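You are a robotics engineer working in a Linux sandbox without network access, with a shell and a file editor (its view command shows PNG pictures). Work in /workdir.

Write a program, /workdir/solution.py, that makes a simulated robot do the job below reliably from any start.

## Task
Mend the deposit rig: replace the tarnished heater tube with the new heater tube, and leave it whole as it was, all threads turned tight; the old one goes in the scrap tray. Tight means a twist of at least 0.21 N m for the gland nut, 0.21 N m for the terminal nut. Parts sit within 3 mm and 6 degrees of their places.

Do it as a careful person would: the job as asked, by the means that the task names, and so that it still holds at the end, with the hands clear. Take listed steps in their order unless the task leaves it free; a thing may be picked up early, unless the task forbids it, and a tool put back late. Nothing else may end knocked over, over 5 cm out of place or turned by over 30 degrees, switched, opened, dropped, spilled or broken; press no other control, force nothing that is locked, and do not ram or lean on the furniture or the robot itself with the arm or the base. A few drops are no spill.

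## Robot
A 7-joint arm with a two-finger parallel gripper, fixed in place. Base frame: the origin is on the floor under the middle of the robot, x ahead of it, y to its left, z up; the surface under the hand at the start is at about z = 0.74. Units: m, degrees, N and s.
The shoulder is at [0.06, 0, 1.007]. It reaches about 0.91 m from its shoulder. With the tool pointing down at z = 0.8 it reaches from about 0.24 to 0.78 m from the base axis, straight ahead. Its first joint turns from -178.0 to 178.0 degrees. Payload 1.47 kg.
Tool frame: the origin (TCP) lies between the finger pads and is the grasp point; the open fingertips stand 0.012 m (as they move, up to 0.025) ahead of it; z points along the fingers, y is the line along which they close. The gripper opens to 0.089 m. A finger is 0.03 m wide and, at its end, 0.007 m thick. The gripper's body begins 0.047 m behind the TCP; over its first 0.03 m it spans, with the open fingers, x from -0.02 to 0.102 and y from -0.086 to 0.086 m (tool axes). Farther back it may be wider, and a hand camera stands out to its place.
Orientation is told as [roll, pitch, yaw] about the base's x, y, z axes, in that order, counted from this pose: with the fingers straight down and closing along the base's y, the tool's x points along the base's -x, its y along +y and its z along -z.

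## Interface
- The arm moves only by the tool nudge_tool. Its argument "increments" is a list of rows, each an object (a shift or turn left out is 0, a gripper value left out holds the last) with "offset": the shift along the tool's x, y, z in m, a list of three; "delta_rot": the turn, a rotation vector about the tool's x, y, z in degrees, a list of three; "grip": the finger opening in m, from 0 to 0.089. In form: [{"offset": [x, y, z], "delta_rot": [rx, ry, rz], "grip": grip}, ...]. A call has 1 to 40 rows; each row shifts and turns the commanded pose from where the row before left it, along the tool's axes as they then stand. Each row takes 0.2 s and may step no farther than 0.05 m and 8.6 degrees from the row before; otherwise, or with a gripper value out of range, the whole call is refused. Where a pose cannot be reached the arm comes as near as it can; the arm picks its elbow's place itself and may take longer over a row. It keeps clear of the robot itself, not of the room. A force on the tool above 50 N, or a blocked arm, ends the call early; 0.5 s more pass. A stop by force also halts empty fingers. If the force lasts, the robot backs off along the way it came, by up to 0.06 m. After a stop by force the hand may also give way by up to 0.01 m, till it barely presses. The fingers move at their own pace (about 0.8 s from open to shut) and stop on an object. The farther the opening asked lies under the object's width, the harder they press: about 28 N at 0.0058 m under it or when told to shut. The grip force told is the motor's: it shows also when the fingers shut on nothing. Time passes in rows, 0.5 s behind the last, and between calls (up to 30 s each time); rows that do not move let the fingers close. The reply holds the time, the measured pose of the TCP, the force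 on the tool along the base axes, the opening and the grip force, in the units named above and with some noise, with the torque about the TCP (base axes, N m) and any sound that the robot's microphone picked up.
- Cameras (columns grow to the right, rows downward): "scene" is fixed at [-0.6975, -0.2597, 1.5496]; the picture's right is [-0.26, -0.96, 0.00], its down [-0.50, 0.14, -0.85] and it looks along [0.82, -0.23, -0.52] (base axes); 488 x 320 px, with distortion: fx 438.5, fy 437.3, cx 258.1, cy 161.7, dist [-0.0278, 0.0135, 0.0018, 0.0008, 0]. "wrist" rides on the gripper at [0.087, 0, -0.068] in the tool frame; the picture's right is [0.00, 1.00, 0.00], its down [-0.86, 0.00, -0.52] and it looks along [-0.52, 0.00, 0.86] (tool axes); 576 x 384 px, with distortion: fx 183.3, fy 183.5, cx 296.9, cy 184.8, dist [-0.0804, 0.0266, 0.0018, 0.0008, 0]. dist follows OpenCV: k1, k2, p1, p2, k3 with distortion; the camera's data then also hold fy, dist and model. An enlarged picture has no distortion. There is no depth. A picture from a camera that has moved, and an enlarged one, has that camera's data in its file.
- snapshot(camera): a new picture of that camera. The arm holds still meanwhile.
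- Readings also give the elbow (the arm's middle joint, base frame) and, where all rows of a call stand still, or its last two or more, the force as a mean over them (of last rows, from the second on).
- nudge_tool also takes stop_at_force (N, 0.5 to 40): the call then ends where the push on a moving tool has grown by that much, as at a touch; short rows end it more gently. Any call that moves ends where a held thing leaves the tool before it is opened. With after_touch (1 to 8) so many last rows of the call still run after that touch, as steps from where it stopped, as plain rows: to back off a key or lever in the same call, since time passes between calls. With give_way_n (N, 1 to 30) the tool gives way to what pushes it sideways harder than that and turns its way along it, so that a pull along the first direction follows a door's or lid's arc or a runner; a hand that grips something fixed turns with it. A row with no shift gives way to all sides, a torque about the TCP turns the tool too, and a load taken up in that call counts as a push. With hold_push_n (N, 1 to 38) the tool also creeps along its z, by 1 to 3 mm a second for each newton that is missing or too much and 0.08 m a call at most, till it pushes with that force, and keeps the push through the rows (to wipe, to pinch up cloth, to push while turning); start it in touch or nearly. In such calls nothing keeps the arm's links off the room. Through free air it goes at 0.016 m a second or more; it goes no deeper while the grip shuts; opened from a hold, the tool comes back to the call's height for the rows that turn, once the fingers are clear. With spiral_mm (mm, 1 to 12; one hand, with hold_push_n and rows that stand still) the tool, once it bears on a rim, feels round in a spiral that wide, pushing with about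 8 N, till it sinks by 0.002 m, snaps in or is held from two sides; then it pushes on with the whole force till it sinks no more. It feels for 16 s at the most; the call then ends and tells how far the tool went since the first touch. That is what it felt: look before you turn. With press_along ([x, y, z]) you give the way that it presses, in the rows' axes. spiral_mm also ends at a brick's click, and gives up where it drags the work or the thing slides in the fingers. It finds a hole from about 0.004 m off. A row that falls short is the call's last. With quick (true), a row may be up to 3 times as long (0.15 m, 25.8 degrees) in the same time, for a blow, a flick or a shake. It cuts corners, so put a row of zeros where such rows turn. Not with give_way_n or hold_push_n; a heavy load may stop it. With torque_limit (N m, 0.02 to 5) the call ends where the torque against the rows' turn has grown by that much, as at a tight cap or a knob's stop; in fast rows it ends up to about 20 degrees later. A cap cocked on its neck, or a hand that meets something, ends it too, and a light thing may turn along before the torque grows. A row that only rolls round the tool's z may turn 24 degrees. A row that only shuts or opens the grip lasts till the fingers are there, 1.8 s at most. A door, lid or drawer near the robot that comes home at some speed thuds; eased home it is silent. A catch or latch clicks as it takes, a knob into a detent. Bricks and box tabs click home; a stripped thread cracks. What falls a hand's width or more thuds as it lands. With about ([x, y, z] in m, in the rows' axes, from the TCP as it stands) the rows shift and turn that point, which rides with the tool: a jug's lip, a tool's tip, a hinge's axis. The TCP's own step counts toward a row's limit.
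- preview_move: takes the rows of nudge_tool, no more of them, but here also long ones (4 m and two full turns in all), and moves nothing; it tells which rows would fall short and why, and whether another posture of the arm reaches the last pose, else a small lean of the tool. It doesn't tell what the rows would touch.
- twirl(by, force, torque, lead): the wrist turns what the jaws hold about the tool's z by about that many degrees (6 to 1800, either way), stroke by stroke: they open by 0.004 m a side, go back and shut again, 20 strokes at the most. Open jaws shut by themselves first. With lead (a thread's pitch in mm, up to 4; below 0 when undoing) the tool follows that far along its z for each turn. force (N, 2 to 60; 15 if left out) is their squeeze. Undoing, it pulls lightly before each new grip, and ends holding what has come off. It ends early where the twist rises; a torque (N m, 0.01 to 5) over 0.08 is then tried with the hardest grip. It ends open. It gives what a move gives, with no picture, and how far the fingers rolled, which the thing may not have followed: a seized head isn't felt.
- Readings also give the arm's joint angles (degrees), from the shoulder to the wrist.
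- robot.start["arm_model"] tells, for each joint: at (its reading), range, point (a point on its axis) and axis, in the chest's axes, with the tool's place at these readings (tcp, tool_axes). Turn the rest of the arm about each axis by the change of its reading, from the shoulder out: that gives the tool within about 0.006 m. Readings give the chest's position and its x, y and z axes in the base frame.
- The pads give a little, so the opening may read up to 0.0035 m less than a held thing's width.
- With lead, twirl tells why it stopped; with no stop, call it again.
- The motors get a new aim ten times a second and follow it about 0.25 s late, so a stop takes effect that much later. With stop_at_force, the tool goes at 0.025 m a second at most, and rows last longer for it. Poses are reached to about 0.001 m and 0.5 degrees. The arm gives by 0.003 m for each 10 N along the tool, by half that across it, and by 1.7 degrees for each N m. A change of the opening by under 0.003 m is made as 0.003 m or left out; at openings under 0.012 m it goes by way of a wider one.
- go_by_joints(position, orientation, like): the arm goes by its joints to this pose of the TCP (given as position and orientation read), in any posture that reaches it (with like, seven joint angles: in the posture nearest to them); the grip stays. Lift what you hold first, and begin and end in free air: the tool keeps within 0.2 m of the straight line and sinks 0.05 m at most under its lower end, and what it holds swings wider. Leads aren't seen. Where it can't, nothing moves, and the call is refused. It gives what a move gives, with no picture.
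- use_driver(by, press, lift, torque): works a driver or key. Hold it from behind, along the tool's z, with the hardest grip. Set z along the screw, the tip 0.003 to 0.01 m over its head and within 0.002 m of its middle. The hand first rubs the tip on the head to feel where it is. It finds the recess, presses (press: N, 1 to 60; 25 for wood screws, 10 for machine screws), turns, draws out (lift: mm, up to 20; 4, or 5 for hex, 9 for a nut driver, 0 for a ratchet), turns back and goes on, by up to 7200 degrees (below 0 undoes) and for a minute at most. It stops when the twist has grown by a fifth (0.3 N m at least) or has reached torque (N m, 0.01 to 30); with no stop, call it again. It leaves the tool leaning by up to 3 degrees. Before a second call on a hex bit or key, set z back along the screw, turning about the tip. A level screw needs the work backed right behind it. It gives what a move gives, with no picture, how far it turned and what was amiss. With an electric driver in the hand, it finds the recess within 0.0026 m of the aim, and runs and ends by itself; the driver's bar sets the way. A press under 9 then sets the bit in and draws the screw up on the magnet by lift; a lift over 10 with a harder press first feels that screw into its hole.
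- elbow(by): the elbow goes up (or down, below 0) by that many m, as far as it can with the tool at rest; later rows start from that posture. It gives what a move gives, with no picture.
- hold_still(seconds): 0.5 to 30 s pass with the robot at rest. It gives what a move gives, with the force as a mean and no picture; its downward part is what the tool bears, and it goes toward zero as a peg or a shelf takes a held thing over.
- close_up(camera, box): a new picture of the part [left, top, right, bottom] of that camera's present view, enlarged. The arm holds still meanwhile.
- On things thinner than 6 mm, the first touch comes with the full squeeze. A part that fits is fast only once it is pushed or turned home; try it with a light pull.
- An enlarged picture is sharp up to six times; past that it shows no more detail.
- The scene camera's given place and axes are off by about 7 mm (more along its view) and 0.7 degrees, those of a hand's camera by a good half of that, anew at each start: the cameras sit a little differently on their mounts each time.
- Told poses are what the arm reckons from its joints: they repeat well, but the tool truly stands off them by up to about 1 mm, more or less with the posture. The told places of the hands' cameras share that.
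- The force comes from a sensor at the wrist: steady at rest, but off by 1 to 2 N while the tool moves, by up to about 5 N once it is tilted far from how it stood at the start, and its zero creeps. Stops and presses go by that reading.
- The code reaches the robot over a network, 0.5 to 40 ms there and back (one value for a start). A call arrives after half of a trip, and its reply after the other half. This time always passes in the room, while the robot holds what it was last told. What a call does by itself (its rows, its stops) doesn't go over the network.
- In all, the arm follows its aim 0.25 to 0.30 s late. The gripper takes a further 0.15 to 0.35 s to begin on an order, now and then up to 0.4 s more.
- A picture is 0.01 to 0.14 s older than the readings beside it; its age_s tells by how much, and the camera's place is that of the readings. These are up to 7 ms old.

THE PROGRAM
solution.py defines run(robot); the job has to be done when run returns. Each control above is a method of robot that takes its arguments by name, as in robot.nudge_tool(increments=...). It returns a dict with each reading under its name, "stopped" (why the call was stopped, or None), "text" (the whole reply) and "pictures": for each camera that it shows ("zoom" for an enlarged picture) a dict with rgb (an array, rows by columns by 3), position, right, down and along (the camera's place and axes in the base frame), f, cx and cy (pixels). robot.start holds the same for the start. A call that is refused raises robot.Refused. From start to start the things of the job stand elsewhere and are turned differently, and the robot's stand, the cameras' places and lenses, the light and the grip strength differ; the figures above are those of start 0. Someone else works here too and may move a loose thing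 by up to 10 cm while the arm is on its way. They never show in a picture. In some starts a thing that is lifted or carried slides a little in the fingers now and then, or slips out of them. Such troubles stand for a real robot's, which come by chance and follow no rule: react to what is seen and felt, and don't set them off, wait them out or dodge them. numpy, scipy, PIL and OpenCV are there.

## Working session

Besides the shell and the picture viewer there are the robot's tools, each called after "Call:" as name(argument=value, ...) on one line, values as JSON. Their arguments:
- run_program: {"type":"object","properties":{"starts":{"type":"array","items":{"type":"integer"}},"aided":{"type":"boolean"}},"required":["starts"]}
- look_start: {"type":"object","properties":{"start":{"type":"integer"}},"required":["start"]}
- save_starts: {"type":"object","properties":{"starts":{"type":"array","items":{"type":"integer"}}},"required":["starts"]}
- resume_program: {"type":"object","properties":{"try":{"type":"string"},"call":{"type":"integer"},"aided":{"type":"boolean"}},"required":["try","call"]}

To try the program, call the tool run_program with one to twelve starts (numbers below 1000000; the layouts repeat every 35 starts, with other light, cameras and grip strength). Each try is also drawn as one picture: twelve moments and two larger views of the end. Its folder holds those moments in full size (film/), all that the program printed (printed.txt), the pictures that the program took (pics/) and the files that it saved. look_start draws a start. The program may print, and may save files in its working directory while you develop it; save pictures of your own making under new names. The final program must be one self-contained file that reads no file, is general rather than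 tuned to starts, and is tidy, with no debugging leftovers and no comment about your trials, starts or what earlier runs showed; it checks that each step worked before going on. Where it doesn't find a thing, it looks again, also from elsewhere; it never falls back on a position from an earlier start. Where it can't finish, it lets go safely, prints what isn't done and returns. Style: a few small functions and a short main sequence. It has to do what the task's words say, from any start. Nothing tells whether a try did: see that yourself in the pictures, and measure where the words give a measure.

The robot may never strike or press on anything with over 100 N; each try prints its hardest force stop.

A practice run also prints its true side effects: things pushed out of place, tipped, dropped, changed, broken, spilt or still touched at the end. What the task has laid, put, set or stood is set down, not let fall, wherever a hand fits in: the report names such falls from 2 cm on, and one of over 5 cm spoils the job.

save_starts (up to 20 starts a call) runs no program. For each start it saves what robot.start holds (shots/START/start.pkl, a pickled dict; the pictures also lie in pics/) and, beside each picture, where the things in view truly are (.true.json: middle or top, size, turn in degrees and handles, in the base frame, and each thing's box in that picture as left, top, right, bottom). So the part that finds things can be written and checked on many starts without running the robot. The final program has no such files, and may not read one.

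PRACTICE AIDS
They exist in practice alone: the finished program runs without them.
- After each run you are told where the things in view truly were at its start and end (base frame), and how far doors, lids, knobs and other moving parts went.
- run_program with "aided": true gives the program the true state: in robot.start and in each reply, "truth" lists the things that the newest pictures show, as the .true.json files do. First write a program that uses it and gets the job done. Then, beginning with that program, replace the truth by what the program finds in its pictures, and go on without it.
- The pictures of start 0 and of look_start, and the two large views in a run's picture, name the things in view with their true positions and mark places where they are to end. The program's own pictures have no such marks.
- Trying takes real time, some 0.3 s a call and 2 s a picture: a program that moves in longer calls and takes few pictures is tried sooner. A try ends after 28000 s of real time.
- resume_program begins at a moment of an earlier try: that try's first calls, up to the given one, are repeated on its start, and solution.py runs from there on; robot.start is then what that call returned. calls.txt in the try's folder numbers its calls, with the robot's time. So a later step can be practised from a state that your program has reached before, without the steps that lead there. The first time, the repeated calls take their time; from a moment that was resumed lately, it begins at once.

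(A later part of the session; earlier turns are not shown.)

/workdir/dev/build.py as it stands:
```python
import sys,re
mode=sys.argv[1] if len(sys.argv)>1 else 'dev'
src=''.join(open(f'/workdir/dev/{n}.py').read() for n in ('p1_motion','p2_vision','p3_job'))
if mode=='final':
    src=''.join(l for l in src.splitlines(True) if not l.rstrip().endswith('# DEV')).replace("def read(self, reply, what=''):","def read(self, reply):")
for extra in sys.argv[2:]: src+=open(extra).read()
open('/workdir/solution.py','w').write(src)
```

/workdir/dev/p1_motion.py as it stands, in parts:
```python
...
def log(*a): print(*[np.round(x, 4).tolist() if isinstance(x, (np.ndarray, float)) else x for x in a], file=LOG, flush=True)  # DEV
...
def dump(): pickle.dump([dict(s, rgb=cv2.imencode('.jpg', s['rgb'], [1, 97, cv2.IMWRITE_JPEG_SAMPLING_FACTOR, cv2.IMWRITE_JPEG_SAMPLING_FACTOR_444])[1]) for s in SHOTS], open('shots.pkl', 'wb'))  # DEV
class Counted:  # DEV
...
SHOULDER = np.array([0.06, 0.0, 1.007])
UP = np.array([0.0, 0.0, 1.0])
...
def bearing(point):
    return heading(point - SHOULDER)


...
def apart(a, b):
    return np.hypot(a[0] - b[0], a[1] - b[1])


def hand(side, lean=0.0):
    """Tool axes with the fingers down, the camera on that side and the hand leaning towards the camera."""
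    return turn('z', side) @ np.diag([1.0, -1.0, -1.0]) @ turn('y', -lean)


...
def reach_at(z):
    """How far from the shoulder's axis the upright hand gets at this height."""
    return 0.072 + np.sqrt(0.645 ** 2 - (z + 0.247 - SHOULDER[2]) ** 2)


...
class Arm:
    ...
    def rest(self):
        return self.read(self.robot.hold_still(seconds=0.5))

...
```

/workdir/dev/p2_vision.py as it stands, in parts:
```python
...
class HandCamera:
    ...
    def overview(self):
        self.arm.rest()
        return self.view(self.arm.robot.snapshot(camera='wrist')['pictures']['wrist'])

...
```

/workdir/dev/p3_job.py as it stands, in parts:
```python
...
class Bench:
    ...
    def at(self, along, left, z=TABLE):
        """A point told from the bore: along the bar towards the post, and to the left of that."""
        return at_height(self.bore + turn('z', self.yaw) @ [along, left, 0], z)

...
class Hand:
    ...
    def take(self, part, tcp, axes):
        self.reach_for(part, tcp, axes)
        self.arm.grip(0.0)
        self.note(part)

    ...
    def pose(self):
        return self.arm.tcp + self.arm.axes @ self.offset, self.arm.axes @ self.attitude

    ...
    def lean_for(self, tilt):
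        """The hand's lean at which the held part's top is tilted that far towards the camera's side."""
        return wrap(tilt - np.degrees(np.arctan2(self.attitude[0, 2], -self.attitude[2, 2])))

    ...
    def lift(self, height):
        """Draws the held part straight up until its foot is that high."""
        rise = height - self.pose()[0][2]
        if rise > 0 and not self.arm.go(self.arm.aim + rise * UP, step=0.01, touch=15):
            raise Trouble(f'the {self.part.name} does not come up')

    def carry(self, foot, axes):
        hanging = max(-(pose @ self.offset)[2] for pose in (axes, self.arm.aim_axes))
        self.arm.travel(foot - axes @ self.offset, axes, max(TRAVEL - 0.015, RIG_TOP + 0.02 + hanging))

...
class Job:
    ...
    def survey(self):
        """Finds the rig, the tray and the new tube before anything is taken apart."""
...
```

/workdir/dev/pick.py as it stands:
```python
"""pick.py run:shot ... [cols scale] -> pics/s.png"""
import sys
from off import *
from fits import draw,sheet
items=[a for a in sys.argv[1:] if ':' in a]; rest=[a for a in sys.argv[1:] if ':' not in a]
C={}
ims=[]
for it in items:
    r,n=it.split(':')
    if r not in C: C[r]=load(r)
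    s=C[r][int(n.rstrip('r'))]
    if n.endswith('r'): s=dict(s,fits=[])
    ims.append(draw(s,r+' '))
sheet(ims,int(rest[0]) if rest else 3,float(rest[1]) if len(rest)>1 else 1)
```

```bash
cd /workdir && cat > dev/x_carry.py <<'E'

def run(robot):
    robot = Counted(robot)
    job = Job(robot)
    arm, bench = job.arm, job.bench
    job.survey()
    tube = bench.new
    beyond = max(0.0, apart(tube.place, SHOULDER) - reach_at(0.945))
    axes = hand(bearing(tube.place), -np.degrees(np.arcsin(min(beyond / 0.2, 0.5))))
    job.hand.take(tube, tube.place + tube.hold * UP, axes)
    r = robot.preview_move(increments=[{'offset': [0, 0, -0.05]}]); log('PREVIEW', {k: v for k, v in r.items() if k != 'pictures'})
    r = robot.preview_move(increments=[{'offset': [0.4, 0, -0.05], 'delta_rot': [0, 30, 0]}]); log('PREVIEW', {k: v for k, v in r.items() if k != 'pictures'})
    try:
        job.hand.lift(0.796)
        for k in range(8):
            job.hand.carry(bench.at(-0.1, -0.2 if k % 2 else 0.0, 0.93), hand(bench.yaw, job.hand.lean_for(0)))
            r = robot.snapshot(camera='wrist'); t = [t for t in r['truth'] if t['name'] == 'new heater tube']
            p, a = job.hand.pose()
            log('CARRY', k, (np.array(t[0]['centre']) - p - a[:, 2] * 0.0805) * 1000 if t else None, t and t[0].get('tilt'), arm.width)
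    except Trouble as e:
        log('TROUBLE', e)
        arm.rest()
        job.camera.overview()
        robot.snapshot(camera='scene')
    dump()
E
python dev/build.py dev dev/x_carry.py; nproc
```

```text
2
```

Call:
run_program(starts=[35,36,37,38,39,40,41,42,43,44,45,46], aided=true)

```text
start 35: the program ran to its end; ended at 85 s after 80 calls; force stops 0; side effects: ht new is still touched; picture: runs/025_start35/film.png
truly, at the start (base frame, m): new heater tube middle [0.509, -0.551, 0.824], turned 176.0 degrees; bus bar middle [0.37, -0.565, 0.895], turned -90.0 degrees; gland nut middle [0.37, -0.51, 0.867], turned -90.0 degrees; terminal nut middle [0.37, -0.565, 0.908], turned -90.0 degrees; tarnished heater tube middle [0.37, -0.51, 0.834], turned -90.0 degrees; tray top [0.12, -0.55, 0.744], turned 180.0 degrees; scrap tray middle [0.12, -0.55, 0.751], turned 180.0 degrees; leaflet middle [0.284, -0.828, 0.873], turned -168.0 degrees
truly, at the end (base frame, m): new heater tube middle [0.168, -0.415, 1.01], turned 137.0 degrees; bus bar middle [0.37, -0.565, 0.895], turned -90.0 degrees; gland nut middle [0.37, -0.51, 0.867], turned -90.0 degrees; terminal nut middle [0.37, -0.565, 0.908], turned -90.0 degrees; tarnished heater tube middle [0.37, -0.51, 0.834], turned -90.0 degrees; tray top [0.12, -0.55, 0.744], turned 180.0 degrees; scrap tray middle [0.12, -0.55, 0.751], turned 180.0 degrees

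start 36: the program ran to its end; ended at 88 s after 77 calls; force stops 0; side effects: ht new is still touched; picture: runs/025_start36/film.png
truly, at the start (base frame, m): new heater tube middle [0.262, 0.587, 0.824], turned -54.0 degrees; bus bar middle [0.385, 0.555, 0.895], turned 45.0 degrees; gland nut middle [0.346, 0.516, 0.867], turned 45.0 degrees; terminal nut middle [0.385, 0.555, 0.908], turned 45.0 degrees; tray top [0.552, 0.368, 0.744], turned -45.0 degrees; heater tube holder middle [0.248, 0.606, 0.762], turned -54.0 degrees
truly, at the end (base frame, m): new heater tube middle [0.417, 0.304, 1.011], turned -81.0 degrees; bus bar middle [0.385, 0.555, 0.895], turned 45.0 degrees; gland nut middle [0.346, 0.516, 0.867], turned 45.0 degrees; terminal nut middle [0.385, 0.555, 0.908], turned 45.0 degrees; tarnished heater tube middle [0.346, 0.516, 0.834], turned 45.0 degrees; tray top [0.552, 0.368, 0.744], turned -45.0 degrees; scrap tray middle [0.552, 0.368, 0.751], turned -45.0 degrees

start 37: the program ran to its end; ended at 88 s after 78 calls; force stops 0; side effects: ht new is still touched; picture: runs/025_start37/film.png
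truly, at the start (base frame, m): new heater tube middle [0.695, -0.266, 0.824], turned -68.0 degrees; bus bar middle [0.565, -0.33, 0.895], turned 0.0 degrees; gland nut middle [0.51, -0.33, 0.867], turned 0.0 degrees; terminal nut middle [0.565, -0.33, 0.908], turned 0.0 degrees; tray top [0.55, -0.58, 0.744], turned -90.0 degrees
truly, at the end (base frame, m): new heater tube middle [0.408, -0.529, 1.009], turned -46.0 degrees; bus bar middle [0.565, -0.33, 0.895], turned 0.0 degrees; gland nut middle [0.51, -0.33, 0.867], turned 0.0 degrees; terminal nut middle [0.565, -0.33, 0.908], turned 0.0 degrees; tarnished heater tube middle [0.51, -0.33, 0.834], turned 0.0 degrees; tray top [0.55, -0.58, 0.744], turned -90.0 degrees; scrap tray middle [0.55, -0.58, 0.751], turned -90.0 degrees

start 38: the program ran to its end; ended at 67 s after 57 calls; force stops 0; side effects: none; picture: runs/025_start38/film.png
truly, at the start (base frame, m): new heater tube middle [0.536, 0.196, 0.824], turned -72.0 degrees; bus bar middle [0.665, 0.07, 0.895], turned 0.0 degrees; gland nut middle [0.61, 0.07, 0.867], turned 0.0 degrees; terminal nut middle [0.665, 0.07, 0.908], turned 0.0 degrees; tray top [0.65, -0.18, 0.744], turned -90.0 degrees
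truly, at the end (base frame, m): new heater tube middle [0.498, -0.224, 0.743], turned 170.0 degrees; bus bar middle [0.665, 0.07, 0.895], turned 0.0 degrees; gland nut middle [0.61, 0.07, 0.867], turned 0.0 degrees; terminal nut middle [0.665, 0.07, 0.908], turned 0.0 degrees; tarnished heater tube middle [0.61, 0.07, 0.834], turned 0.0 degrees; tray top [0.65, -0.18, 0.744], turned -90.0 degrees; scrap tray middle [0.65, -0.18, 0.751], turned -90.0 degrees

start 39: the program ran to its end; ended at 85 s after 76 calls; force stops 0; side effects: ht new is still touched; picture: runs/025_start39/film.png
truly, at the start (base frame, m): new heater tube middle [0.67, 0.276, 0.824], turned -67.0 degrees; bus bar middle [0.665, 0.07, 0.895], turned 0.0 degrees; gland nut middle [0.61, 0.07, 0.867], turned 0.0 degrees; terminal nut middle [0.665, 0.07, 0.908], turned 0.0 degrees; tray top [0.65, -0.18, 0.744], turned -90.0 degrees
truly, at the end (base frame, m): new heater tube middle [0.511, -0.131, 1.011], turned -91.0 degrees; bus bar middle [0.665, 0.07, 0.895], turned 0.0 degrees; gland nut middle [0.61, 0.07, 0.867], turned 0.0 degrees; terminal nut middle [0.665, 0.07, 0.908], turned 0.0 degrees; tarnished heater tube middle [0.61, 0.07, 0.834], turned 0.0 degrees; tray top [0.65, -0.18, 0.744], turned -90.0 degrees; scrap tray middle [0.65, -0.18, 0.751], turned -90.0 degrees

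start 40: the program ran to its end; ended at 75 s after 69 calls; force stops 0; side effects: none; picture: runs/025_start40/film.png
truly, at the start (base frame, m): new heater tube middle [0.245, 0.533, 0.824], turned -41.0 degrees; bus bar middle [0.421, 0.52, 0.895], turned 45.0 degrees; gland nut middle [0.382, 0.481, 0.867], turned 45.0 degrees; terminal nut middle [0.421, 0.52, 0.908], turned 45.0 degrees; tray top [0.587, 0.332, 0.744], turned -45.0 degrees; heater tube holder middle [0.227, 0.548, 0.762], turned -41.0 degrees
truly, at the end (base frame, m): new heater tube middle [0.329, 0.395, 0.743], turned -137.0 degrees; bus bar middle [0.421, 0.52, 0.895], turned 45.0 degrees; gland nut middle [0.382, 0.481, 0.867], turned 45.0 degrees; terminal nut middle [0.421, 0.52, 0.908], turned 45.0 degrees; tarnished heater tube middle [0.382, 0.481, 0.834], turned 45.0 degrees; tray top [0.587, 0.332, 0.744], turned -45.0 degrees; heater tube holder middle [0.227, 0.548, 0.762], turned -41.0 degrees; scrap tray middle [0.587, 0.332, 0.751], turned -45.0 degrees

start 41: the program ran to its end; ended at 74 s after 62 calls; force stops 0; side effects: none; picture: runs/025_start41/film.png
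truly, at the start (base frame, m): new heater tube middle [0.639, -0.288, 0.824], turned -157.0 degrees; bus bar middle [0.52, -0.421, 0.895], turned -45.0 degrees; gland nut middle [0.481, -0.382, 0.867], turned -45.0 degrees; terminal nut middle [0.52, -0.421, 0.908], turned -45.0 degrees; tarnished heater tube middle [0.481, -0.382, 0.834], turned -45.0 degrees; tray top [0.332, -0.587, 0.744], turned -135.0 degrees
truly, at the end (base frame, m): new heater tube middle [0.407, -0.302, 0.743], turned 140.0 degrees; bus bar middle [0.52, -0.421, 0.895], turned -45.0 degrees; gland nut middle [0.481, -0.382, 0.867], turned -45.0 degrees; terminal nut middle [0.52, -0.421, 0.908], turned -45.0 degrees; tarnished heater tube middle [0.481, -0.382, 0.834], turned -45.0 degrees; tray top [0.332, -0.587, 0.744], turned -135.0 degrees; heater tube holder middle [0.661, -0.278, 0.762], turned -156.0 degrees; scrap tray middle [0.332, -0.587, 0.751], turned -135.0 degrees

start 42: the program ran to its end; ended at 85 s after 76 calls; force stops 0; side effects: ht new is still touched; picture: runs/025_start42/film.png
truly, at the start (base frame, m): new heater tube middle [0.431, 0.467, 0.824], turned -112.0 degrees; bus bar middle [0.565, 0.27, 0.895], turned 0.0 degrees; gland nut middle [0.51, 0.27, 0.867], turned 0.0 degrees; terminal nut middle [0.565, 0.27, 0.908], turned 0.0 degrees; tray top [0.55, 0.02, 0.744], turned -90.0 degrees
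truly, at the end (base frame, m): new heater tube middle [0.409, 0.07, 1.01], turned -164.0 degrees; bus bar middle [0.565, 0.27, 0.895], turned 0.0 degrees; gland nut middle [0.51, 0.27, 0.867], turned 0.0 degrees; terminal nut middle [0.565, 0.27, 0.908], turned 0.0 degrees; tarnished heater tube middle [0.51, 0.27, 0.834], turned 0.0 degrees; tray top [0.55, 0.02, 0.744], turned -90.0 degrees; scrap tray middle [0.55, 0.02, 0.751], turned -90.0 degrees

start 43: the program ran to its end; ended at 70 s after 60 calls; force stops 0; side effects: none; picture: runs/025_start43/film.png
truly, at the start (base frame, m): new heater tube middle [0.356, 0.451, 0.824], turned -57.0 degrees; bus bar middle [0.527, 0.484, 0.895], turned 45.0 degrees; gland nut middle [0.488, 0.445, 0.867], turned 45.0 degrees; terminal nut middle [0.527, 0.484, 0.908], turned 45.0 degrees; tarnished heater tube middle [0.488, 0.446, 0.834], turned 45.0 degrees; tray top [0.693, 0.297, 0.744], turned -45.0 degrees
truly, at the end (base frame, m): new heater tube middle [0.369, 0.373, 0.743], turned 58.0 degrees; bus bar middle [0.527, 0.484, 0.895], turned 45.0 degrees; gland nut middle [0.488, 0.445, 0.867], turned 45.0 degrees; terminal nut middle [0.527, 0.484, 0.908], turned 45.0 degrees; tarnished heater tube middle [0.488, 0.446, 0.834], turned 45.0 degrees; tray top [0.693, 0.297, 0.744], turned -45.0 degrees; heater tube holder middle [0.343, 0.471, 0.762], turned -57.0 degrees; scrap tray middle [0.693, 0.297, 0.751], turned -45.0 degrees

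start 44: the program ran to its end; ended at 86 s after 78 calls; force stops 0; side effects: ht new is still touched; picture: runs/025_start44/film.png
truly, at the start (base frame, m): new heater tube middle [0.676, 0.057, 0.824], turned -57.0 degrees; bus bar middle [0.565, -0.13, 0.895], turned 0.0 degrees; gland nut middle [0.51, -0.13, 0.867], turned 0.0 degrees; terminal nut middle [0.565, -0.13, 0.908], turned 0.0 degrees; tray top [0.55, -0.38, 0.744], turned -90.0 degrees
truly, at the end (base frame, m): new heater tube middle [0.41, -0.33, 1.01], turned -62.0 degrees; bus bar middle [0.565, -0.13, 0.895], turned 0.0 degrees; gland nut middle [0.51, -0.13, 0.867], turned 0.0 degrees; terminal nut middle [0.565, -0.13, 0.908], turned 0.0 degrees; tarnished heater tube middle [0.51, -0.13, 0.834], turned 0.0 degrees; tray top [0.55, -0.38, 0.744], turned -90.0 degrees; scrap tray middle [0.55, -0.38, 0.751], turned -90.0 degrees

start 45: the program ran to its end; ended at 87 s after 78 calls; force stops 0; side effects: ht new is still touched; picture: runs/025_start45/film.png
truly, at the start (base frame, m): new heater tube middle [0.524, -0.31, 0.824], turned -112.0 degrees; bus bar middle [0.52, -0.491, 0.895], turned -45.0 degrees; gland nut middle [0.481, -0.453, 0.867], turned -45.0 degrees; terminal nut middle [0.52, -0.491, 0.908], turned -45.0 degrees; tarnished heater tube middle [0.481, -0.453, 0.834], turned -45.0 degrees; tray top [0.332, -0.658, 0.744], turned -135.0 degrees; heater tube holder middle [0.533, -0.288, 0.762], turned -112.0 degrees
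truly, at the end (base frame, m): new heater tube middle [0.269, -0.524, 1.01], turned -123.0 degrees; bus bar middle [0.52, -0.491, 0.895], turned -45.0 degrees; gland nut middle [0.481, -0.453, 0.867], turned -45.0 degrees; terminal nut middle [0.52, -0.491, 0.908], turned -45.0 degrees; tarnished heater tube middle [0.481, -0.453, 0.834], turned -45.0 degrees; tray top [0.332, -0.658, 0.744], turned -135.0 degrees; scrap tray middle [0.332, -0.658, 0.751], turned -135.0 degrees

start 46: the program ran to its end; ended at 83 s after 75 calls; force stops 0; side effects: ht new is still touched; picture: runs/025_start46/film.png
truly, at the start (base frame, m): new heater tube middle [0.618, -0.131, 0.824], turned -61.0 degrees; bus bar middle [0.615, -0.28, 0.895], turned 0.0 degrees; gland nut middle [0.56, -0.28, 0.867], turned 0.0 degrees; terminal nut middle [0.615, -0.28, 0.908], turned 0.0 degrees; tarnished heater tube middle [0.56, -0.28, 0.834], turned 0.0 degrees; tray top [0.6, -0.53, 0.744], turned -90.0 degrees; heater tube holder middle [0.606, -0.11, 0.762], turned -61.0 degrees
truly, at the end (base frame, m): new heater tube middle [0.46, -0.479, 1.01], turned -48.0 degrees; bus bar middle [0.615, -0.28, 0.895], turned 0.0 degrees; gland nut middle [0.56, -0.28, 0.867], turned 0.0 degrees; terminal nut middle [0.615, -0.28, 0.908], turned 0.0 degrees; tarnished heater tube middle [0.56, -0.28, 0.834], turned 0.0 degrees; tray top [0.6, -0.53, 0.744], turned -90.0 degrees; scrap tray middle [0.6, -0.53, 0.751], turned -90.0 degrees
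```

```bash
cd /workdir; grep -h PREVIEW runs/025_start35/log.txt | cut -c1-900; for s in $(seq 35 46); do echo "## $s"; grep -hE 'CARRY' runs/025_start$s/log.txt | awk '{printf "%s | ", $0} END {print ""}' | sed 's/CARRY //g' | cut -c1-420;  grep -B2 TROUBLE runs/025_start$s/log.txt | cut -c1-300; done
```

```text
PREVIEW {'stopped': None, 'text': 'every row is in reach', 'every row is in reach': '', 'truth': [{'name': 'new heater tube', 'centre': [0.509, -0.551, 0.825], 'size': [0.006, 0.006, 0.161], 'yaw': 176.0, 'tilt': 0, 'foot_top_z': [0.744, 0.905]}, {'name': 'bus bar', 'centre': [0.37, -0.565, 0.895], 'size': [0.134, 0.022, 0.01], 'yaw': -90.0, 'tilt': 0, 'foot_top_z': [0.89, 0.9]}, {'name': 'gland nut', 'centre': [0.37, -0.51, 0.867], 'size': [0.03, 0.03, 0.025], 'yaw': -90.0, 'tilt': 0, 'foot_top_z': [0.855, 0.88]}, {'name': 'terminal nut', 'centre': [0.37, -0.565, 0.908], 'size': [0.028, 0.028, 0.017], 'yaw': -90.0, 'tilt': 0, 'foot_top_z': [0.9, 0.917]}, {'name': 'tarnished heater tube', 'centre': [0.37, -0.51, 0.834], 'size': [0.006, 0.006, 0.161], 'yaw': -90.0, 'tilt': 0, 'foot_top_z': [0.754, 0.915]}, {'name': 'tray', 'top': [0.12, -0.55, 0.744], 'size': [0.214, 0.094], 'yaw': 180.0}
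PREVIEW {'stopped': None, 'text': 'would fall short: row 1 (row 1: the arm is stretched; short by 0.363 m and 27.0 degrees; no clear posture reaches the last pose from here)', 'would fall short': 'row 1 (row 1: the arm is stretched; short by 0.363 m and 27.0 degrees; no clear posture reaches the last pose from here)', 'truth': [{'name': 'new heater tube', 'centre': [0.509, -0.551, 0.825], 'size': [0.006, 0.006, 0.161], 'yaw': 176.0, 'tilt': 0, 'foot_top_z': [0.744, 0.905]}, {'name': 'bus bar', 'centre': [0.37, -0.565, 0.895], 'size': [0.134, 0.022, 0.01], 'yaw': -90.0, 'tilt': 0, 'foot_top_z': [0.89, 0.9]}, {'name': 'gland nut', 'centre': [0.37, -0.51, 0.867], 'size': [0.03, 0.03, 0.025], 'yaw': -90.0, 'tilt': 0, 'foot_top_z': [0.855, 0.88]}, {'name': 'terminal nut', 'centre': [0.37, -0.565, 0.908], 'size': [0.028, 0.028, 0.017], 'yaw': -90.0, 'tilt': 0, 'foot_top_z': [0.9, 0.917]}, {'na
## 35
0 [-0.2287, -2.3777, -0.1993] 0 0.006 | 1 [-0.1073, -2.302, 0.3983] 0 0.006 | 2 [-0.2059, -2.2166, -0.2007] 0 0.006 | 3 [-0.3059, -2.6166, -0.1007] 0 0.006 | 4 [-0.4059, -1.7166, -0.3007] 0 0.006 | 5 [0.4941, -2.4166, -0.2007] 0 0.006 | 6 [-0.2059, -1.8166, -0.4007] 0 0.006 | 7 [-0.1073, -2.202, -0.6017] 0 0.006 | 
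## 36
0 [-0.3558, 0.1453, -0.1003] 0 0.006 | 1 [-0.3365, -0.4735, 0.5996] 0 0.006 | 2 [0.0442, -0.0547, 0.3997] 0 0.006 | 3 [-0.1365, -0.3735, -0.0004] 0 0.006 | 4 [-0.0558, -0.2547, 0.4997] 0 0.006 | 5 [-0.7365, -0.5735, 0.5996] 0 0.006 | 6 [-0.5558, -0.2547, 0.3997] 0 0.006 | 7 [-0.5365, 0.3265, 0.2996] 0 0.006 | 
## 37
0 [0.4681, 0.6968, -0.3011] 0 0.0055 | 1 [0.4693, 0.4096, 0.1988] 0 0.0055 | 2 [0.1681, 0.5961, 0.0989] 0 0.0055 | 3 [0.2681, 0.6961, -0.2011] 0 0.0055 | 4 [0.3681, 0.6968, -0.6011] 0 0.0055 | 5 [0.3681, 0.5961, -0.2011] 0 0.0055 | 6 [0.0681, 0.3968, -1.2011] 0 0.0055 | 7 [0.3693, 0.4096, -1.4012] 0 0.0055 | 
## 38
0 [-0.5863, 0.0043, -0.1987] 0 0.0059 | 
CARRY 0 [-0.5863, 0.0043, -0.1987] 0 0.0059
   .  t 64.7 [0.5116, -0.1313, 1.0819] [-0.1, -0.1, -179.6] F [0.0, 0.3, 0.1] T [-0.04, 0.01, 0.0] w 0.0 23.4 q7 -16.2 STOP stopped in row 6: the held thing left the tool heard: thud
TROUBLE a move was stopped: stopped in row 6: the held thing left the tool
## 39
0 [0.0517, 0.5092, -0.0016] 0 0.0061 | 1 [0.2517, 0.4092, 0.3984] 0 0.0061 | 2 [0.1078, -0.0867, 0.5006] 0 0.0061 | 3 [0.6081, -0.5722, 0.7003] 0 0.0061 | 4 [-0.119, 0.1715, 0.2996] 0 0.0061 | 5 [0.081, 0.2715, 0.6996] 0 0.0061 | 6 [0.4806, -0.2011, 0.7] 0 0.0061 | 7 [-0.4194, -0.5011, 0.7] 0 0.0061 | 
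## 40
0 [0.204, -0.5389, -0.1013] 0 0.0059 | 1 [-0.796, -0.6389, -0.0013] 0 0.0059 | 2 [0.504, -0.2389, -0.3013] 0 0.0059 | 3 [0.104, 0.4611, 0.3987] 0 0.0059 | 
   .  t 71.5 [0.4533, 0.2683, 1.0802] [0.1, -0.1, -134.7] F [0.1, -0.2, -0.5] T [0.03, 0.01, -0.01] w 0.0059 26.8 q7 -10.9  
   .  t 73.1 [0.3435, 0.3775, 1.0806] [0.1, 0.0, -134.7] F [-0.1, 0.0, 0.3] T [0.01, -0.02, 0.0] w 0.0 22.3 q7 7.8 STOP stopped in row 5: the held thing left the tool heard: thud
TROUBLE a move was stopped: stopped in row 5: the held thing left the tool
## 41
0 [-0.1851, 0.2806, 0.0007] 0 0.006 | 1 [-0.7851, 0.1806, -0.4993] 0 0.006 | 
   .  t 69.9 [0.2696, -0.4551, 1.0808] [0.0, 0.1, 135.7] F [0.0, 0.0, -0.4] T [-0.01, 0.0, -0.01] w 0.006 27.0 q7 -21.8  
   .  t 71.6 [0.3952, -0.3262, 1.081] [0.0, 0.1, 135.7] F [0.3, 0.1, -0.2] T [-0.01, 0.05, 0.0] w 0.0 21.1 q7 0.2 STOP stopped in row 6: the held thing left the tool heard: thud
TROUBLE a move was stopped: stopped in row 6: the held thing left the tool
## 42
0 [0.042, 0.4855, -0.2995] 0 0.0059 | 1 [-0.658, 0.6855, -0.0995] 0 0.0059 | 2 [-0.1006, -0.2818, 0.1993] 0 0.0059 | 3 [0.2138, 0.2167, -0.0001] 0 0.0055 | 4 [-0.5008, -0.0825, 0.1993] 0 0.0055 | 5 [0.4138, 0.1167, -0.0001] 0 0.0055 | 6 [-0.3046, 0.5595, -0.6015] 0 0.0055 | 7 [0.215, -0.4682, -0.1004] 0 0.0055 | 
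## 43
0 [-0.1385, -1.0376, 0.0003] 0 0.0059 | 1 [0.3615, -0.9376, 0.2003] 0 0.0059 | 
CARRY 1 [0.3615, -0.9376, 0.2003] 0 0.0059
   .  t 68.3 [0.4164, 0.3761, 1.0806] [0.0, -0.1, -134.6] F [0.0, 0.4, -0.5] T [-0.05, 0.03, 0.02] w 0.0 23.3 q7 1.8 STOP stopped in row 6: the held thing left the tool heard: thud
TROUBLE a move was stopped: stopped in row 6: the held thing left the tool
## 44
0 [-0.6335, -0.2016, -0.6] 0 0.006 | 1 [-0.5335, -0.4016, 0.0] 0 0.006 | 2 [-0.7335, 0.0984, 0.5] 0 0.006 | 3 [-0.0335, 0.1984, 0.2] 0 0.006 | 4 [-0.6617, -0.7294, 0.1984] 0 0.006 | 5 [-0.3194, 0.4141, -0.3998] 0 0.006 | 6 [-0.1194, 0.1141, -0.1998] 0 0.006 | 7 [-0.8194, 0.3141, -0.1998] 0 0.006 | 
## 45
0 [0.1421, -0.7188, 0.3996] 0 0.0061 | 1 [-0.0199, -0.421, 0.5005] 0 0.0061 | 2 [0.1603, -0.402, -0.0001] 0 0.0061 | 3 [0.3998, 0.1995, 0.3006] 0 0.0061 | 4 [0.1998, 0.1995, -0.1994] 0 0.0061 | 5 [0.1998, -0.5005, -0.0994] 0 0.0061 | 6 [0.2998, 0.1995, -0.3994] 0 0.0061 | 7 [0.1998, -0.0005, 0.6006] 0 0.0061 | 
## 46
0 [-0.9, -0.7873, 0.3992] 0 0.006 | 1 [-0.7, -0.0873, -0.0008] 0 0.006 | 2 [-1.0, -0.8873, 0.4992] 0 0.006 | 3 [-0.3, -0.2873, 0.0992] 0 0.006 | 4 [-0.2286, -0.5137, -0.1005] 0 0.006 | 5 [-0.9282, -0.4999, 0.1996] 0 0.006 | 6 [-0.2286, -0.5137, 0.2995] 0 0.006 | 7 [-0.3286, -0.3137, -0.3005] 0 0.006 | 
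```

```bash
cd /workdir/dev && python pick.py 025_start38:-1r 025_start40:-1r 025_start41:-1r 025_start43:-1r 2 1.5
```

```text
(no output)
```

View /workdir/pics/s.png

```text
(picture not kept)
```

```bash
cd /workdir; for s in $(seq 35 46); do grep -hE 'seen new|calibrate' runs/025_start$s/log.txt | cut -c1-150; done; sed -n '/holder/,/CARRY 0/p' runs/025_start35/log.txt | grep -v PREVIEW | cut -c1-200; for s in 0 4 3; do echo "## $s"; sed -n '/hold .* new tube/,/seen new/p' runs/024_start$s/log.txt | cut -c1-250; done
```

```text
calibrate [-0.5951, 16.4033, 0.2106, 77.1648, 1.189, 0.8743, 370.1915, -564.889] [0.77, 0.75, 0.49, 0.5, 0.46, 0.76] [0.1, -0.1, -5.0, 0.2, -0.0, -4.8
   seen new tube [0.5078, -0.5493, 0.744] [[0.509, -0.551, 0.824], [0.744, 0.905], 176.0, 0]
calibrate [0.2949, 3.5287, -2.0947, 0.5299, -7.2914, -3.5604, 385.902, 555.0956] [0.77, 0.75, 0.81, 0.78, 0.8, 0.78] [0.1, -0.1, -0.3, -0.1, 0.0, -0.3
   seen new tube [0.2626, 0.5867, 0.744] [[0.262, 0.587, 0.824], [0.744, 0.905], -54.0, 0]
calibrate [-0.4357, 0.3351, 1.7898, -1.3769, -2.1344, -1.1006, 564.7705, -330.7687] [0.75, 0.77, 0.8, 0.81, 0.82, 0.81] [-0.1, -0.1, 0.1, -0.1, -0.1, 
   seen new tube [0.6942, -0.267, 0.744] [[0.695, -0.266, 0.824], [0.744, 0.905], -68.0, 0]
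calibrate [1.927, -1.1262, -2.6516, -4.4919, -1.2144, -1.1514, 664.7231, 69.6795] [0.75, 0.77, 0.8, 0.78, 0.8, 0.79] [-0.3, -0.3, -0.2, 0.1, -0.2, -0.
   seen new tube [0.5362, 0.1957, 0.744] [[0.536, 0.196, 0.824], [0.744, 0.905], -72.0, 0]
calibrate [0.3298, 14.37, -0.8156, 62.1988, -1.7665, -1.2204, 665.1551, 70.47] [0.73, 0.77, 0.49, 0.47, 0.49, 0.64] [0.0, 0.4, -3.3, -0.3, 0.6, -4.7, 
   seen new tube [0.6697, 0.2767, 0.744] [[0.67, 0.276, 0.824], [0.744, 0.905], -67.0, 0]
calibrate [-3.7152, -0.3035, -3.809, -0.0089, 3.8086, 3.0358, 420.2994, 519.7558] [0.77, 0.77, 0.81, 0.79, 0.8, 0.77] [-0.3, -0.1, -0.5, 0.3, -0.1, 0.
   seen new tube [0.2446, 0.5326, 0.744] [[0.245, 0.533, 0.824], [0.744, 0.905], -41.0, 0]
calibrate [0.5969, 1.0257, -0.0173, 1.0374, 0.0469, -0.1347, 519.8078, -420.9323] [0.75, 0.76, 0.81, 0.77, 0.82, 0.8] [-0.1, 0.1, -0.4, -0.1, 0.0, -0.
   seen new tube [0.6394, -0.2883, 0.744] [[0.639, -0.288, 0.824], [0.744, 0.905], -157.0, 0]
calibrate [-8.44, 3.3994, 5.6052, -1.1618, 0.0096, 1.1965, 565.0257, 269.6726] [0.78, 0.78, 0.36, 0.8, 0.78, 0.76] [-0.1, -0.0, -0.3, 0.2, 0.0, -0.0, 
   seen new tube [0.4308, 0.4661, 0.744] [[0.431, 0.467, 0.824], [0.744, 0.905], -112.0, 0]
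calibrate [-0.3357, -1.2545, 1.0044, -0.1696, 0.1218, 0.9594, 526.18, 485.534] [0.76, 0.78, 0.82, 0.79, 0.8, 0.78] [0.1, 0.1, -0.4, 0.0, 0.3, -0.2, 0.
   seen new tube [0.3558, 0.4523, 0.744] [[0.356, 0.451, 0.824], [0.744, 0.905], -57.0, 0]
calibrate [0.9184, -2.1881, 1.4227, -1.109, 4.0295, 1.9368, 565.1402, -129.6289] [0.74, 0.76, 0.79, 0.78, 0.79, 0.78] [-0.0, 0.0, -0.3, 0.1, -0.2, -0.
   seen new tube [0.6767, 0.0571, 0.744] [[0.676, 0.057, 0.824], [0.744, 0.905], -57.0, 0]
calibrate [-0.1366, -2.955, -7.3985, 1.2756, -1.0923, -0.8477, 519.6362, -491.6342] [0.75, 0.77, 0.8, 0.58, 0.59, 0.8] [-0.1, 0.1, -0.2, -0.2, -0.0, -
   seen new tube [0.524, -0.3104, 0.744] [[0.524, -0.31, 0.824], [0.744, 0.905], -112.0, 0]
calibrate [0.4861, -2.0998, 0.941, 5.4938, -0.6084, -0.4637, 616.1975, -279.1297] [0.78, 0.78, 0.8, 0.82, 0.82, 0.81] [-0.1, -0.2, 0.0, 0.1, 0.0, -0.5
   seen new tube [0.6185, -0.1299, 0.744] [[0.618, -0.131, 0.824], [0.744, 0.905], -61.0, 0]
holder [0.5354, -0.5649, 0.77] [[0.533, -0.553, 0.762], [0.74, 0.784], 176.0, 0]
   .  t 47.4 [0.4956, -0.517, 0.9847] [-0.3, -0.2, 129.9] F [-0.2, 0.1, 0.1] T [-0.03, -0.04, 0.0] w 0.0887 0.0 q7 2.2  
      sight 12 0.6314 None [0.5078, -0.5493, 0.744] z [0.0, 0.0, 1.0] yaw 0.0005
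   seen new tube [0.5078, -0.5493, 0.744] [[0.509, -0.551, 0.824], [0.744, 0.905], 176.0, 0]
   .  t 49.4 [0.4956, -0.5171, 0.9847] [-0.3, -0.2, 130.1] F [-0.2, 0.2, 0.3] T [-0.05, -0.03, 0.0] w 0.022 0.1 q7 2.0  
   .  t 50.3 [0.4874, -0.5235, 0.9853] [0.1, 5.5, 129.2] F [-0.4, 0.0, 0.1] T [-0.01, -0.06, 0.0] w 0.022 0.1 q7 2.7  
   .  t 51.3 [0.5072, -0.5488, 0.9305] [0.1, 5.4, 129.2] F [0.0, 0.1, 0.6] T [-0.03, -0.02, -0.01] w 0.022 0.1 q7 2.4  
   .  t 53.4 [0.5077, -0.5489, 0.8904] [0.1, 5.5, 129.2] F [-0.4, 0.2, 0.1] T [-0.05, -0.07, 0.0] w 0.022 0.0 q7 2.7  
   .  t 54.8 [0.5077, -0.5489, 0.8902] [0.1, 5.4, 129.2] F [-0.4, 0.2, 0.2] T [-0.04, -0.07, 0.01] w 0.006 26.2 q7 2.7  
   .  t 57.5 [0.5075, -0.5488, 0.9414] [0.1, 5.4, 129.2] F [-0.2, 0.1, 0.2] T [-0.03, -0.05, -0.01] w 0.006 27.8 q7 2.2  
   .  t 59.2 [0.4584, -0.4888, 1.0816] [0.1, 5.5, 129.2] F [-0.3, 0.2, 0.5] T [-0.05, -0.05, -0.01] w 0.006 26.8 q7 2.6  
   .  t 61.0 [0.3681, -0.4096, 1.0805] [-0.2, 5.2, 90.5] F [-0.3, 0.0, 0.6] T [0.0, -0.05, 0.01] w 0.006 26.7 q7 38.5  
   .  t 61.8 [0.368, -0.4096, 1.0759] [-0.2, 5.1, 90.6] F [-0.2, 0.0, 0.2] T [0.0, -0.04, 0.01] w 0.006 27.0 q7 38.5  
CARRY 0 [-0.2287, -2.3777, -0.1993] 0 0.006
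## 0
      hold 28 new tube 0.7075 was [-15.5619, -0.0, 144.4642] is [-20.1603, -0.1081, 143.8127] z [0.1313, 0.0029, -0.9913] [0.3704, -0.5043, 0.8821] [[0.37, -0.509, 0.962], [0.882, 1.043], 136.0, 0]
   .  t 624.7 [0.37, -0.5102, 1.0126] [0.0, 7.5, 90.2] F [0.9, 0.2, 0.3] T [-0.01, 0.15, -0.02] w 0.0055 26.4 q7 32.7  
   .  t 633.2 [0.3702, -0.5102, 0.8993] [0.0, 7.5, 90.2] F [0.9, 0.2, 1.1] T [0.02, 0.13, -0.02] w 0.0059 26.2 q7 33.2 STOP stopped in row 40: the force on the tool changed by as much as was asked 
      lowered new tube [0.3703, -0.509, 0.7541]
   .  t 634.3 [0.3702, -0.5101, 0.8992] [0.0, 7.5, 90.2] F [0.8, 0.2, 0.7] T [0.0, 0.13, -0.02] w 0.0179 0.1 q7 33.2  
   .  t 635.5 [0.3701, -0.5102, 0.9491] [0.0, 7.5, 90.2] F [0.8, 0.5, 0.3] T [-0.05, 0.14, -0.03] w 0.0179 0.0 q7 32.8  
   .  t 636.4 [0.3699, -0.5101, 0.9622] [-0.1, 0.2, 90.2] F [1.0, 0.2, 0.3] T [-0.02, 0.17, 0.0] w 0.0179 0.0 q7 29.4  
   .  t 637.4 [0.3703, -0.51, 0.9634] [0.0, 0.3, 90.2] F [1.0, 0.5, 0.2] T [-0.06, 0.16, 0.0] w 0.0179 0.0 q7 29.4  
      sight 29 0.786 None [0.3703, -0.5104, 0.7554] z [0.0, 0.0, 1.0] yaw -89.752
   seen new tube [0.3703, -0.5104, 0.7554] [[0.37, -0.51, 0.835], [0.754, 0.915], 137.0, 0]
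## 4
      hold 28 new tube 0.666 was [0.6239, -0.0, 144.5988] is [-2.8192, 0.0079, 142.748] z [0.0289, -0.0015, -0.9996] [0.6062, 0.0702, 0.884] [[0.609, 0.071, 0.962], [0.882, 1.043], -91.0, 0]
   .  t 581.2 [0.608, 0.0699, 1.0098] [0.1, 1.7, 179.9] F [-0.3, -0.8, -0.1] T [0.11, -0.06, 0.01] w 0.0059 27.2 q7 21.4  
   .  t 589.2 [0.6088, 0.0699, 0.9029] [0.1, 1.7, 179.9] F [1.0, -0.9, -0.2] T [0.02, -0.1, 0.0] w 0.0059 26.6 q7 25.7 STOP stopped in row 38: the force on the tool changed by as much as was asked 
      lowered new tube [0.6102, 0.0696, 0.7601]
   .  t 597.0 [0.6087, 0.0693, 0.8985] [-0.4, 2.5, 179.9] F [-0.6, -0.5, 0.9] T [0.05, -0.03, 0.0] w 0.0059 27.2 q7 25.1 STOP stopped in row 3: it sank and bears again, or is held from two sides the tool went since the first touch: [0.0, -0.0009, -0.
   .  t 598.0 [0.6089, 0.069, 0.8985] [-0.5, 2.6, 179.9] F [-0.5, -0.2, 0.7] T [0.0, -0.08, 0.0] w 0.0059 27.3 q7 25.0 STOP stopped in row 2: the force on the tool changed by as much as was asked 
      lowered new tube [0.6126, 0.0702, 0.7558]
   .  t 599.4 [0.6089, 0.069, 0.8985] [-0.5, 2.6, 179.9] F [-0.6, -0.5, 0.2] T [0.06, -0.1, -0.01] w 0.0179 0.1 q7 25.0  
   .  t 600.5 [0.6097, 0.0692, 0.9484] [-0.5, 2.4, 179.9] F [-0.3, -0.3, 0.0] T [0.04, -0.05, -0.01] w 0.0179 0.1 q7 22.3  
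   .  t 601.3 [0.6094, 0.0688, 0.9632] [-0.1, 0.1, 179.9] F [-0.1, -0.2, -0.3] T [0.03, -0.02, -0.02] w 0.0179 0.1 q7 21.9  
   .  t 602.3 [0.6093, 0.0691, 0.9633] [0.0, 0.1, 179.9] F [-0.6, -0.2, -0.2] T [0.02, -0.09, -0.01] w 0.0179 0.1 q7 22.0  
      sight 29 0.6883 None [0.6107, 0.0698, 0.7554] z [0.0, 0.0, 1.0] yaw -0.1325
   seen new tube [0.6107, 0.0698, 0.7554] [[0.61, 0.071, 0.835], [0.754, 0.915], -91.0, 0]
## 3
      hold 30 new tube 0.7069 was [-0.9163, -0.0, 145.2018] is [5.6887, 0.4472, 154.1528] z [-0.1739, -0.007, -0.9847] [0.6161, 0.0702, 0.8733] [[0.61, 0.07, 0.963], [0.882, 1.043], -95.0, 0]
   .  t 628.3 [0.6317, 0.071, 1.0208] [0.3, -9.9, -179.9] F [0.3, -0.3, -0.1] T [0.03, 0.03, -0.01] w 0.0059 26.9 q7 22.7  
   .  t 631.4 [0.6319, 0.0713, 0.9897] [0.2, -9.8, -179.9] F [-0.1, -0.6, 1.1] T [0.03, -0.09, 0.01] w 0.0059 26.7 q7 23.3 STOP stopped in row 13: the force on the tool changed by as much as was asked 
      lowered new tube [0.6113, 0.0703, 0.8368]
   .  t 641.9 [0.6208, 0.0696, 0.9794] [-0.7, -9.3, -178.6] F [0.1, -0.6, 0.6] T [0.02, -0.05, 0.0] w 0.0059 27.6 q7 21.8 STOP stopped in row 3: it sank and bears again, or is held from two sides the tool went since the first touch: [-0.0111, -0.0018
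   .  t 642.9 [0.6208, 0.0696, 0.9793] [-0.7, -9.3, -178.6] F [-0.4, -0.7, 0.4] T [0.0, -0.06, 0.01] w 0.0059 26.9 q7 21.7 STOP stopped in row 2: the force on the tool changed by as much as was asked 
      lowered new tube [0.6015, 0.0706, 0.8263]
   .  t 653.4 [0.6151, 0.0695, 0.8991] [-1.0, -11.7, -179.3] F [0.2, -0.1, 0.0] T [-0.13, -0.01, 0.0] w 0.0059 26.4 q7 23.2  the tool went since the first touch: [-0.0058, -0.0005, -0.0801]
   .  t 654.4 [0.6153, 0.0696, 0.8987] [-0.9, -11.7, -179.3] F [-1.1, -0.9, 0.2] T [-0.09, 0.09, 0.0] w 0.0059 27.1 q7 23.2 STOP stopped in row 2: the force on the tool changed by as much as was asked 
   .  t 654.4 [0.6153, 0.0696, 0.8987] [-0.9, -11.7, -179.3] F [-1.1, -0.9, 0.2] T [-0.09, 0.09, 0.0] w 0.0059 27.1 q7 23.2 STOP stopped in row 2: the force on the tool changed by as much as was asked 
      lowered new tube [0.5896, 0.0713, 0.7466]
   .  t 655.5 [0.6151, 0.0696, 0.8998] [-0.9, -11.7, -179.3] F [0.0, -0.5, 0.3] T [0.05, -0.01, 0.0] w 0.0182 0.1 q7 23.1  
   .  t 656.7 [0.6155, 0.0699, 0.9497] [-1.0, -11.5, -179.2] F [-0.3, -0.3, 0.4] T [0.03, -0.07, 0.0] w 0.0182 0.1 q7 21.8  
   .  t 657.6 [0.6087, 0.0699, 0.9621] [0.3, 0.1, -179.9] F [0.1, -0.2, 0.0] T [0.01, 0.0, 0.01] w 0.0182 0.1 q7 22.4  
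   .  t 658.6 [0.609, 0.0699, 0.9625] [0.2, 0.0, -179.9] F [-0.1, -0.3, 0.4] T [0.02, -0.02, 0.01] w 0.0182 0.0 q7 22.3  
      sight 31 0.7366 None [0.6106, 0.0706, 0.7551] z [0.0, 0.0, 1.0] yaw 0.2513
   seen new tube [0.6106, 0.0706, 0.7551] [[0.61, 0.07, 0.835], [0.754, 0.915], -91.0, 0]
```

```bash
cd /workdir/dev && grep -h -B14 calibrate ../runs/025_start35/log.txt | grep -v '^   \.' | cut -c1-330; grep -h 'sight 1 ' ../runs/025_start{35,39,42,45,36}/log.txt; python pick.py 025_start35:1 025_start35:2 025_start35:3 025_start35:4 025_start35:5 025_start35:6 025_start39:4 025_start42:4 025_start45:5 3 0.9
```

```text
      sight 1 0.76 0.9325 [0.3695, -0.5639, 0.8925] z [0.0, 0.0, 1.0] yaw 0.0
calibrate [-0.5951, 16.4033, 0.2106, 77.1648, 1.189, 0.8743, 370.1915, -564.889] [0.77, 0.75, 0.49, 0.5, 0.46, 0.76] [0.1, -0.1, -5.0, 0.2, -0.0, -4.8, -0.1, -0.1, 1.9, -0.4, 0.1, 1.9, 0.4, 0.6, 2.7, -0.2, -0.2, -4.9]
      sight 1 0.76 0.9325 [0.3695, -0.5639, 0.8925] z [0.0, 0.0, 1.0] yaw 0.0
      sight 1 0.764 0.9488 [0.6645, 0.0703, 0.892] z [0.0, 0.0, 1.0] yaw 0.0
      sight 1 0.7707 0.9501 [0.5745, 0.265, 0.9028] z [0.0, 0.0, 1.0] yaw 0.0
      sight 1 0.7699 0.9425 [0.5148, -0.4871, 0.8951] z [0.0, 0.0, 1.0] yaw 0.0
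      sight 1 0.7649 0.9528 [0.388, 0.5562, 0.896] z [0.0, 0.0, 1.0] yaw 0.0
```

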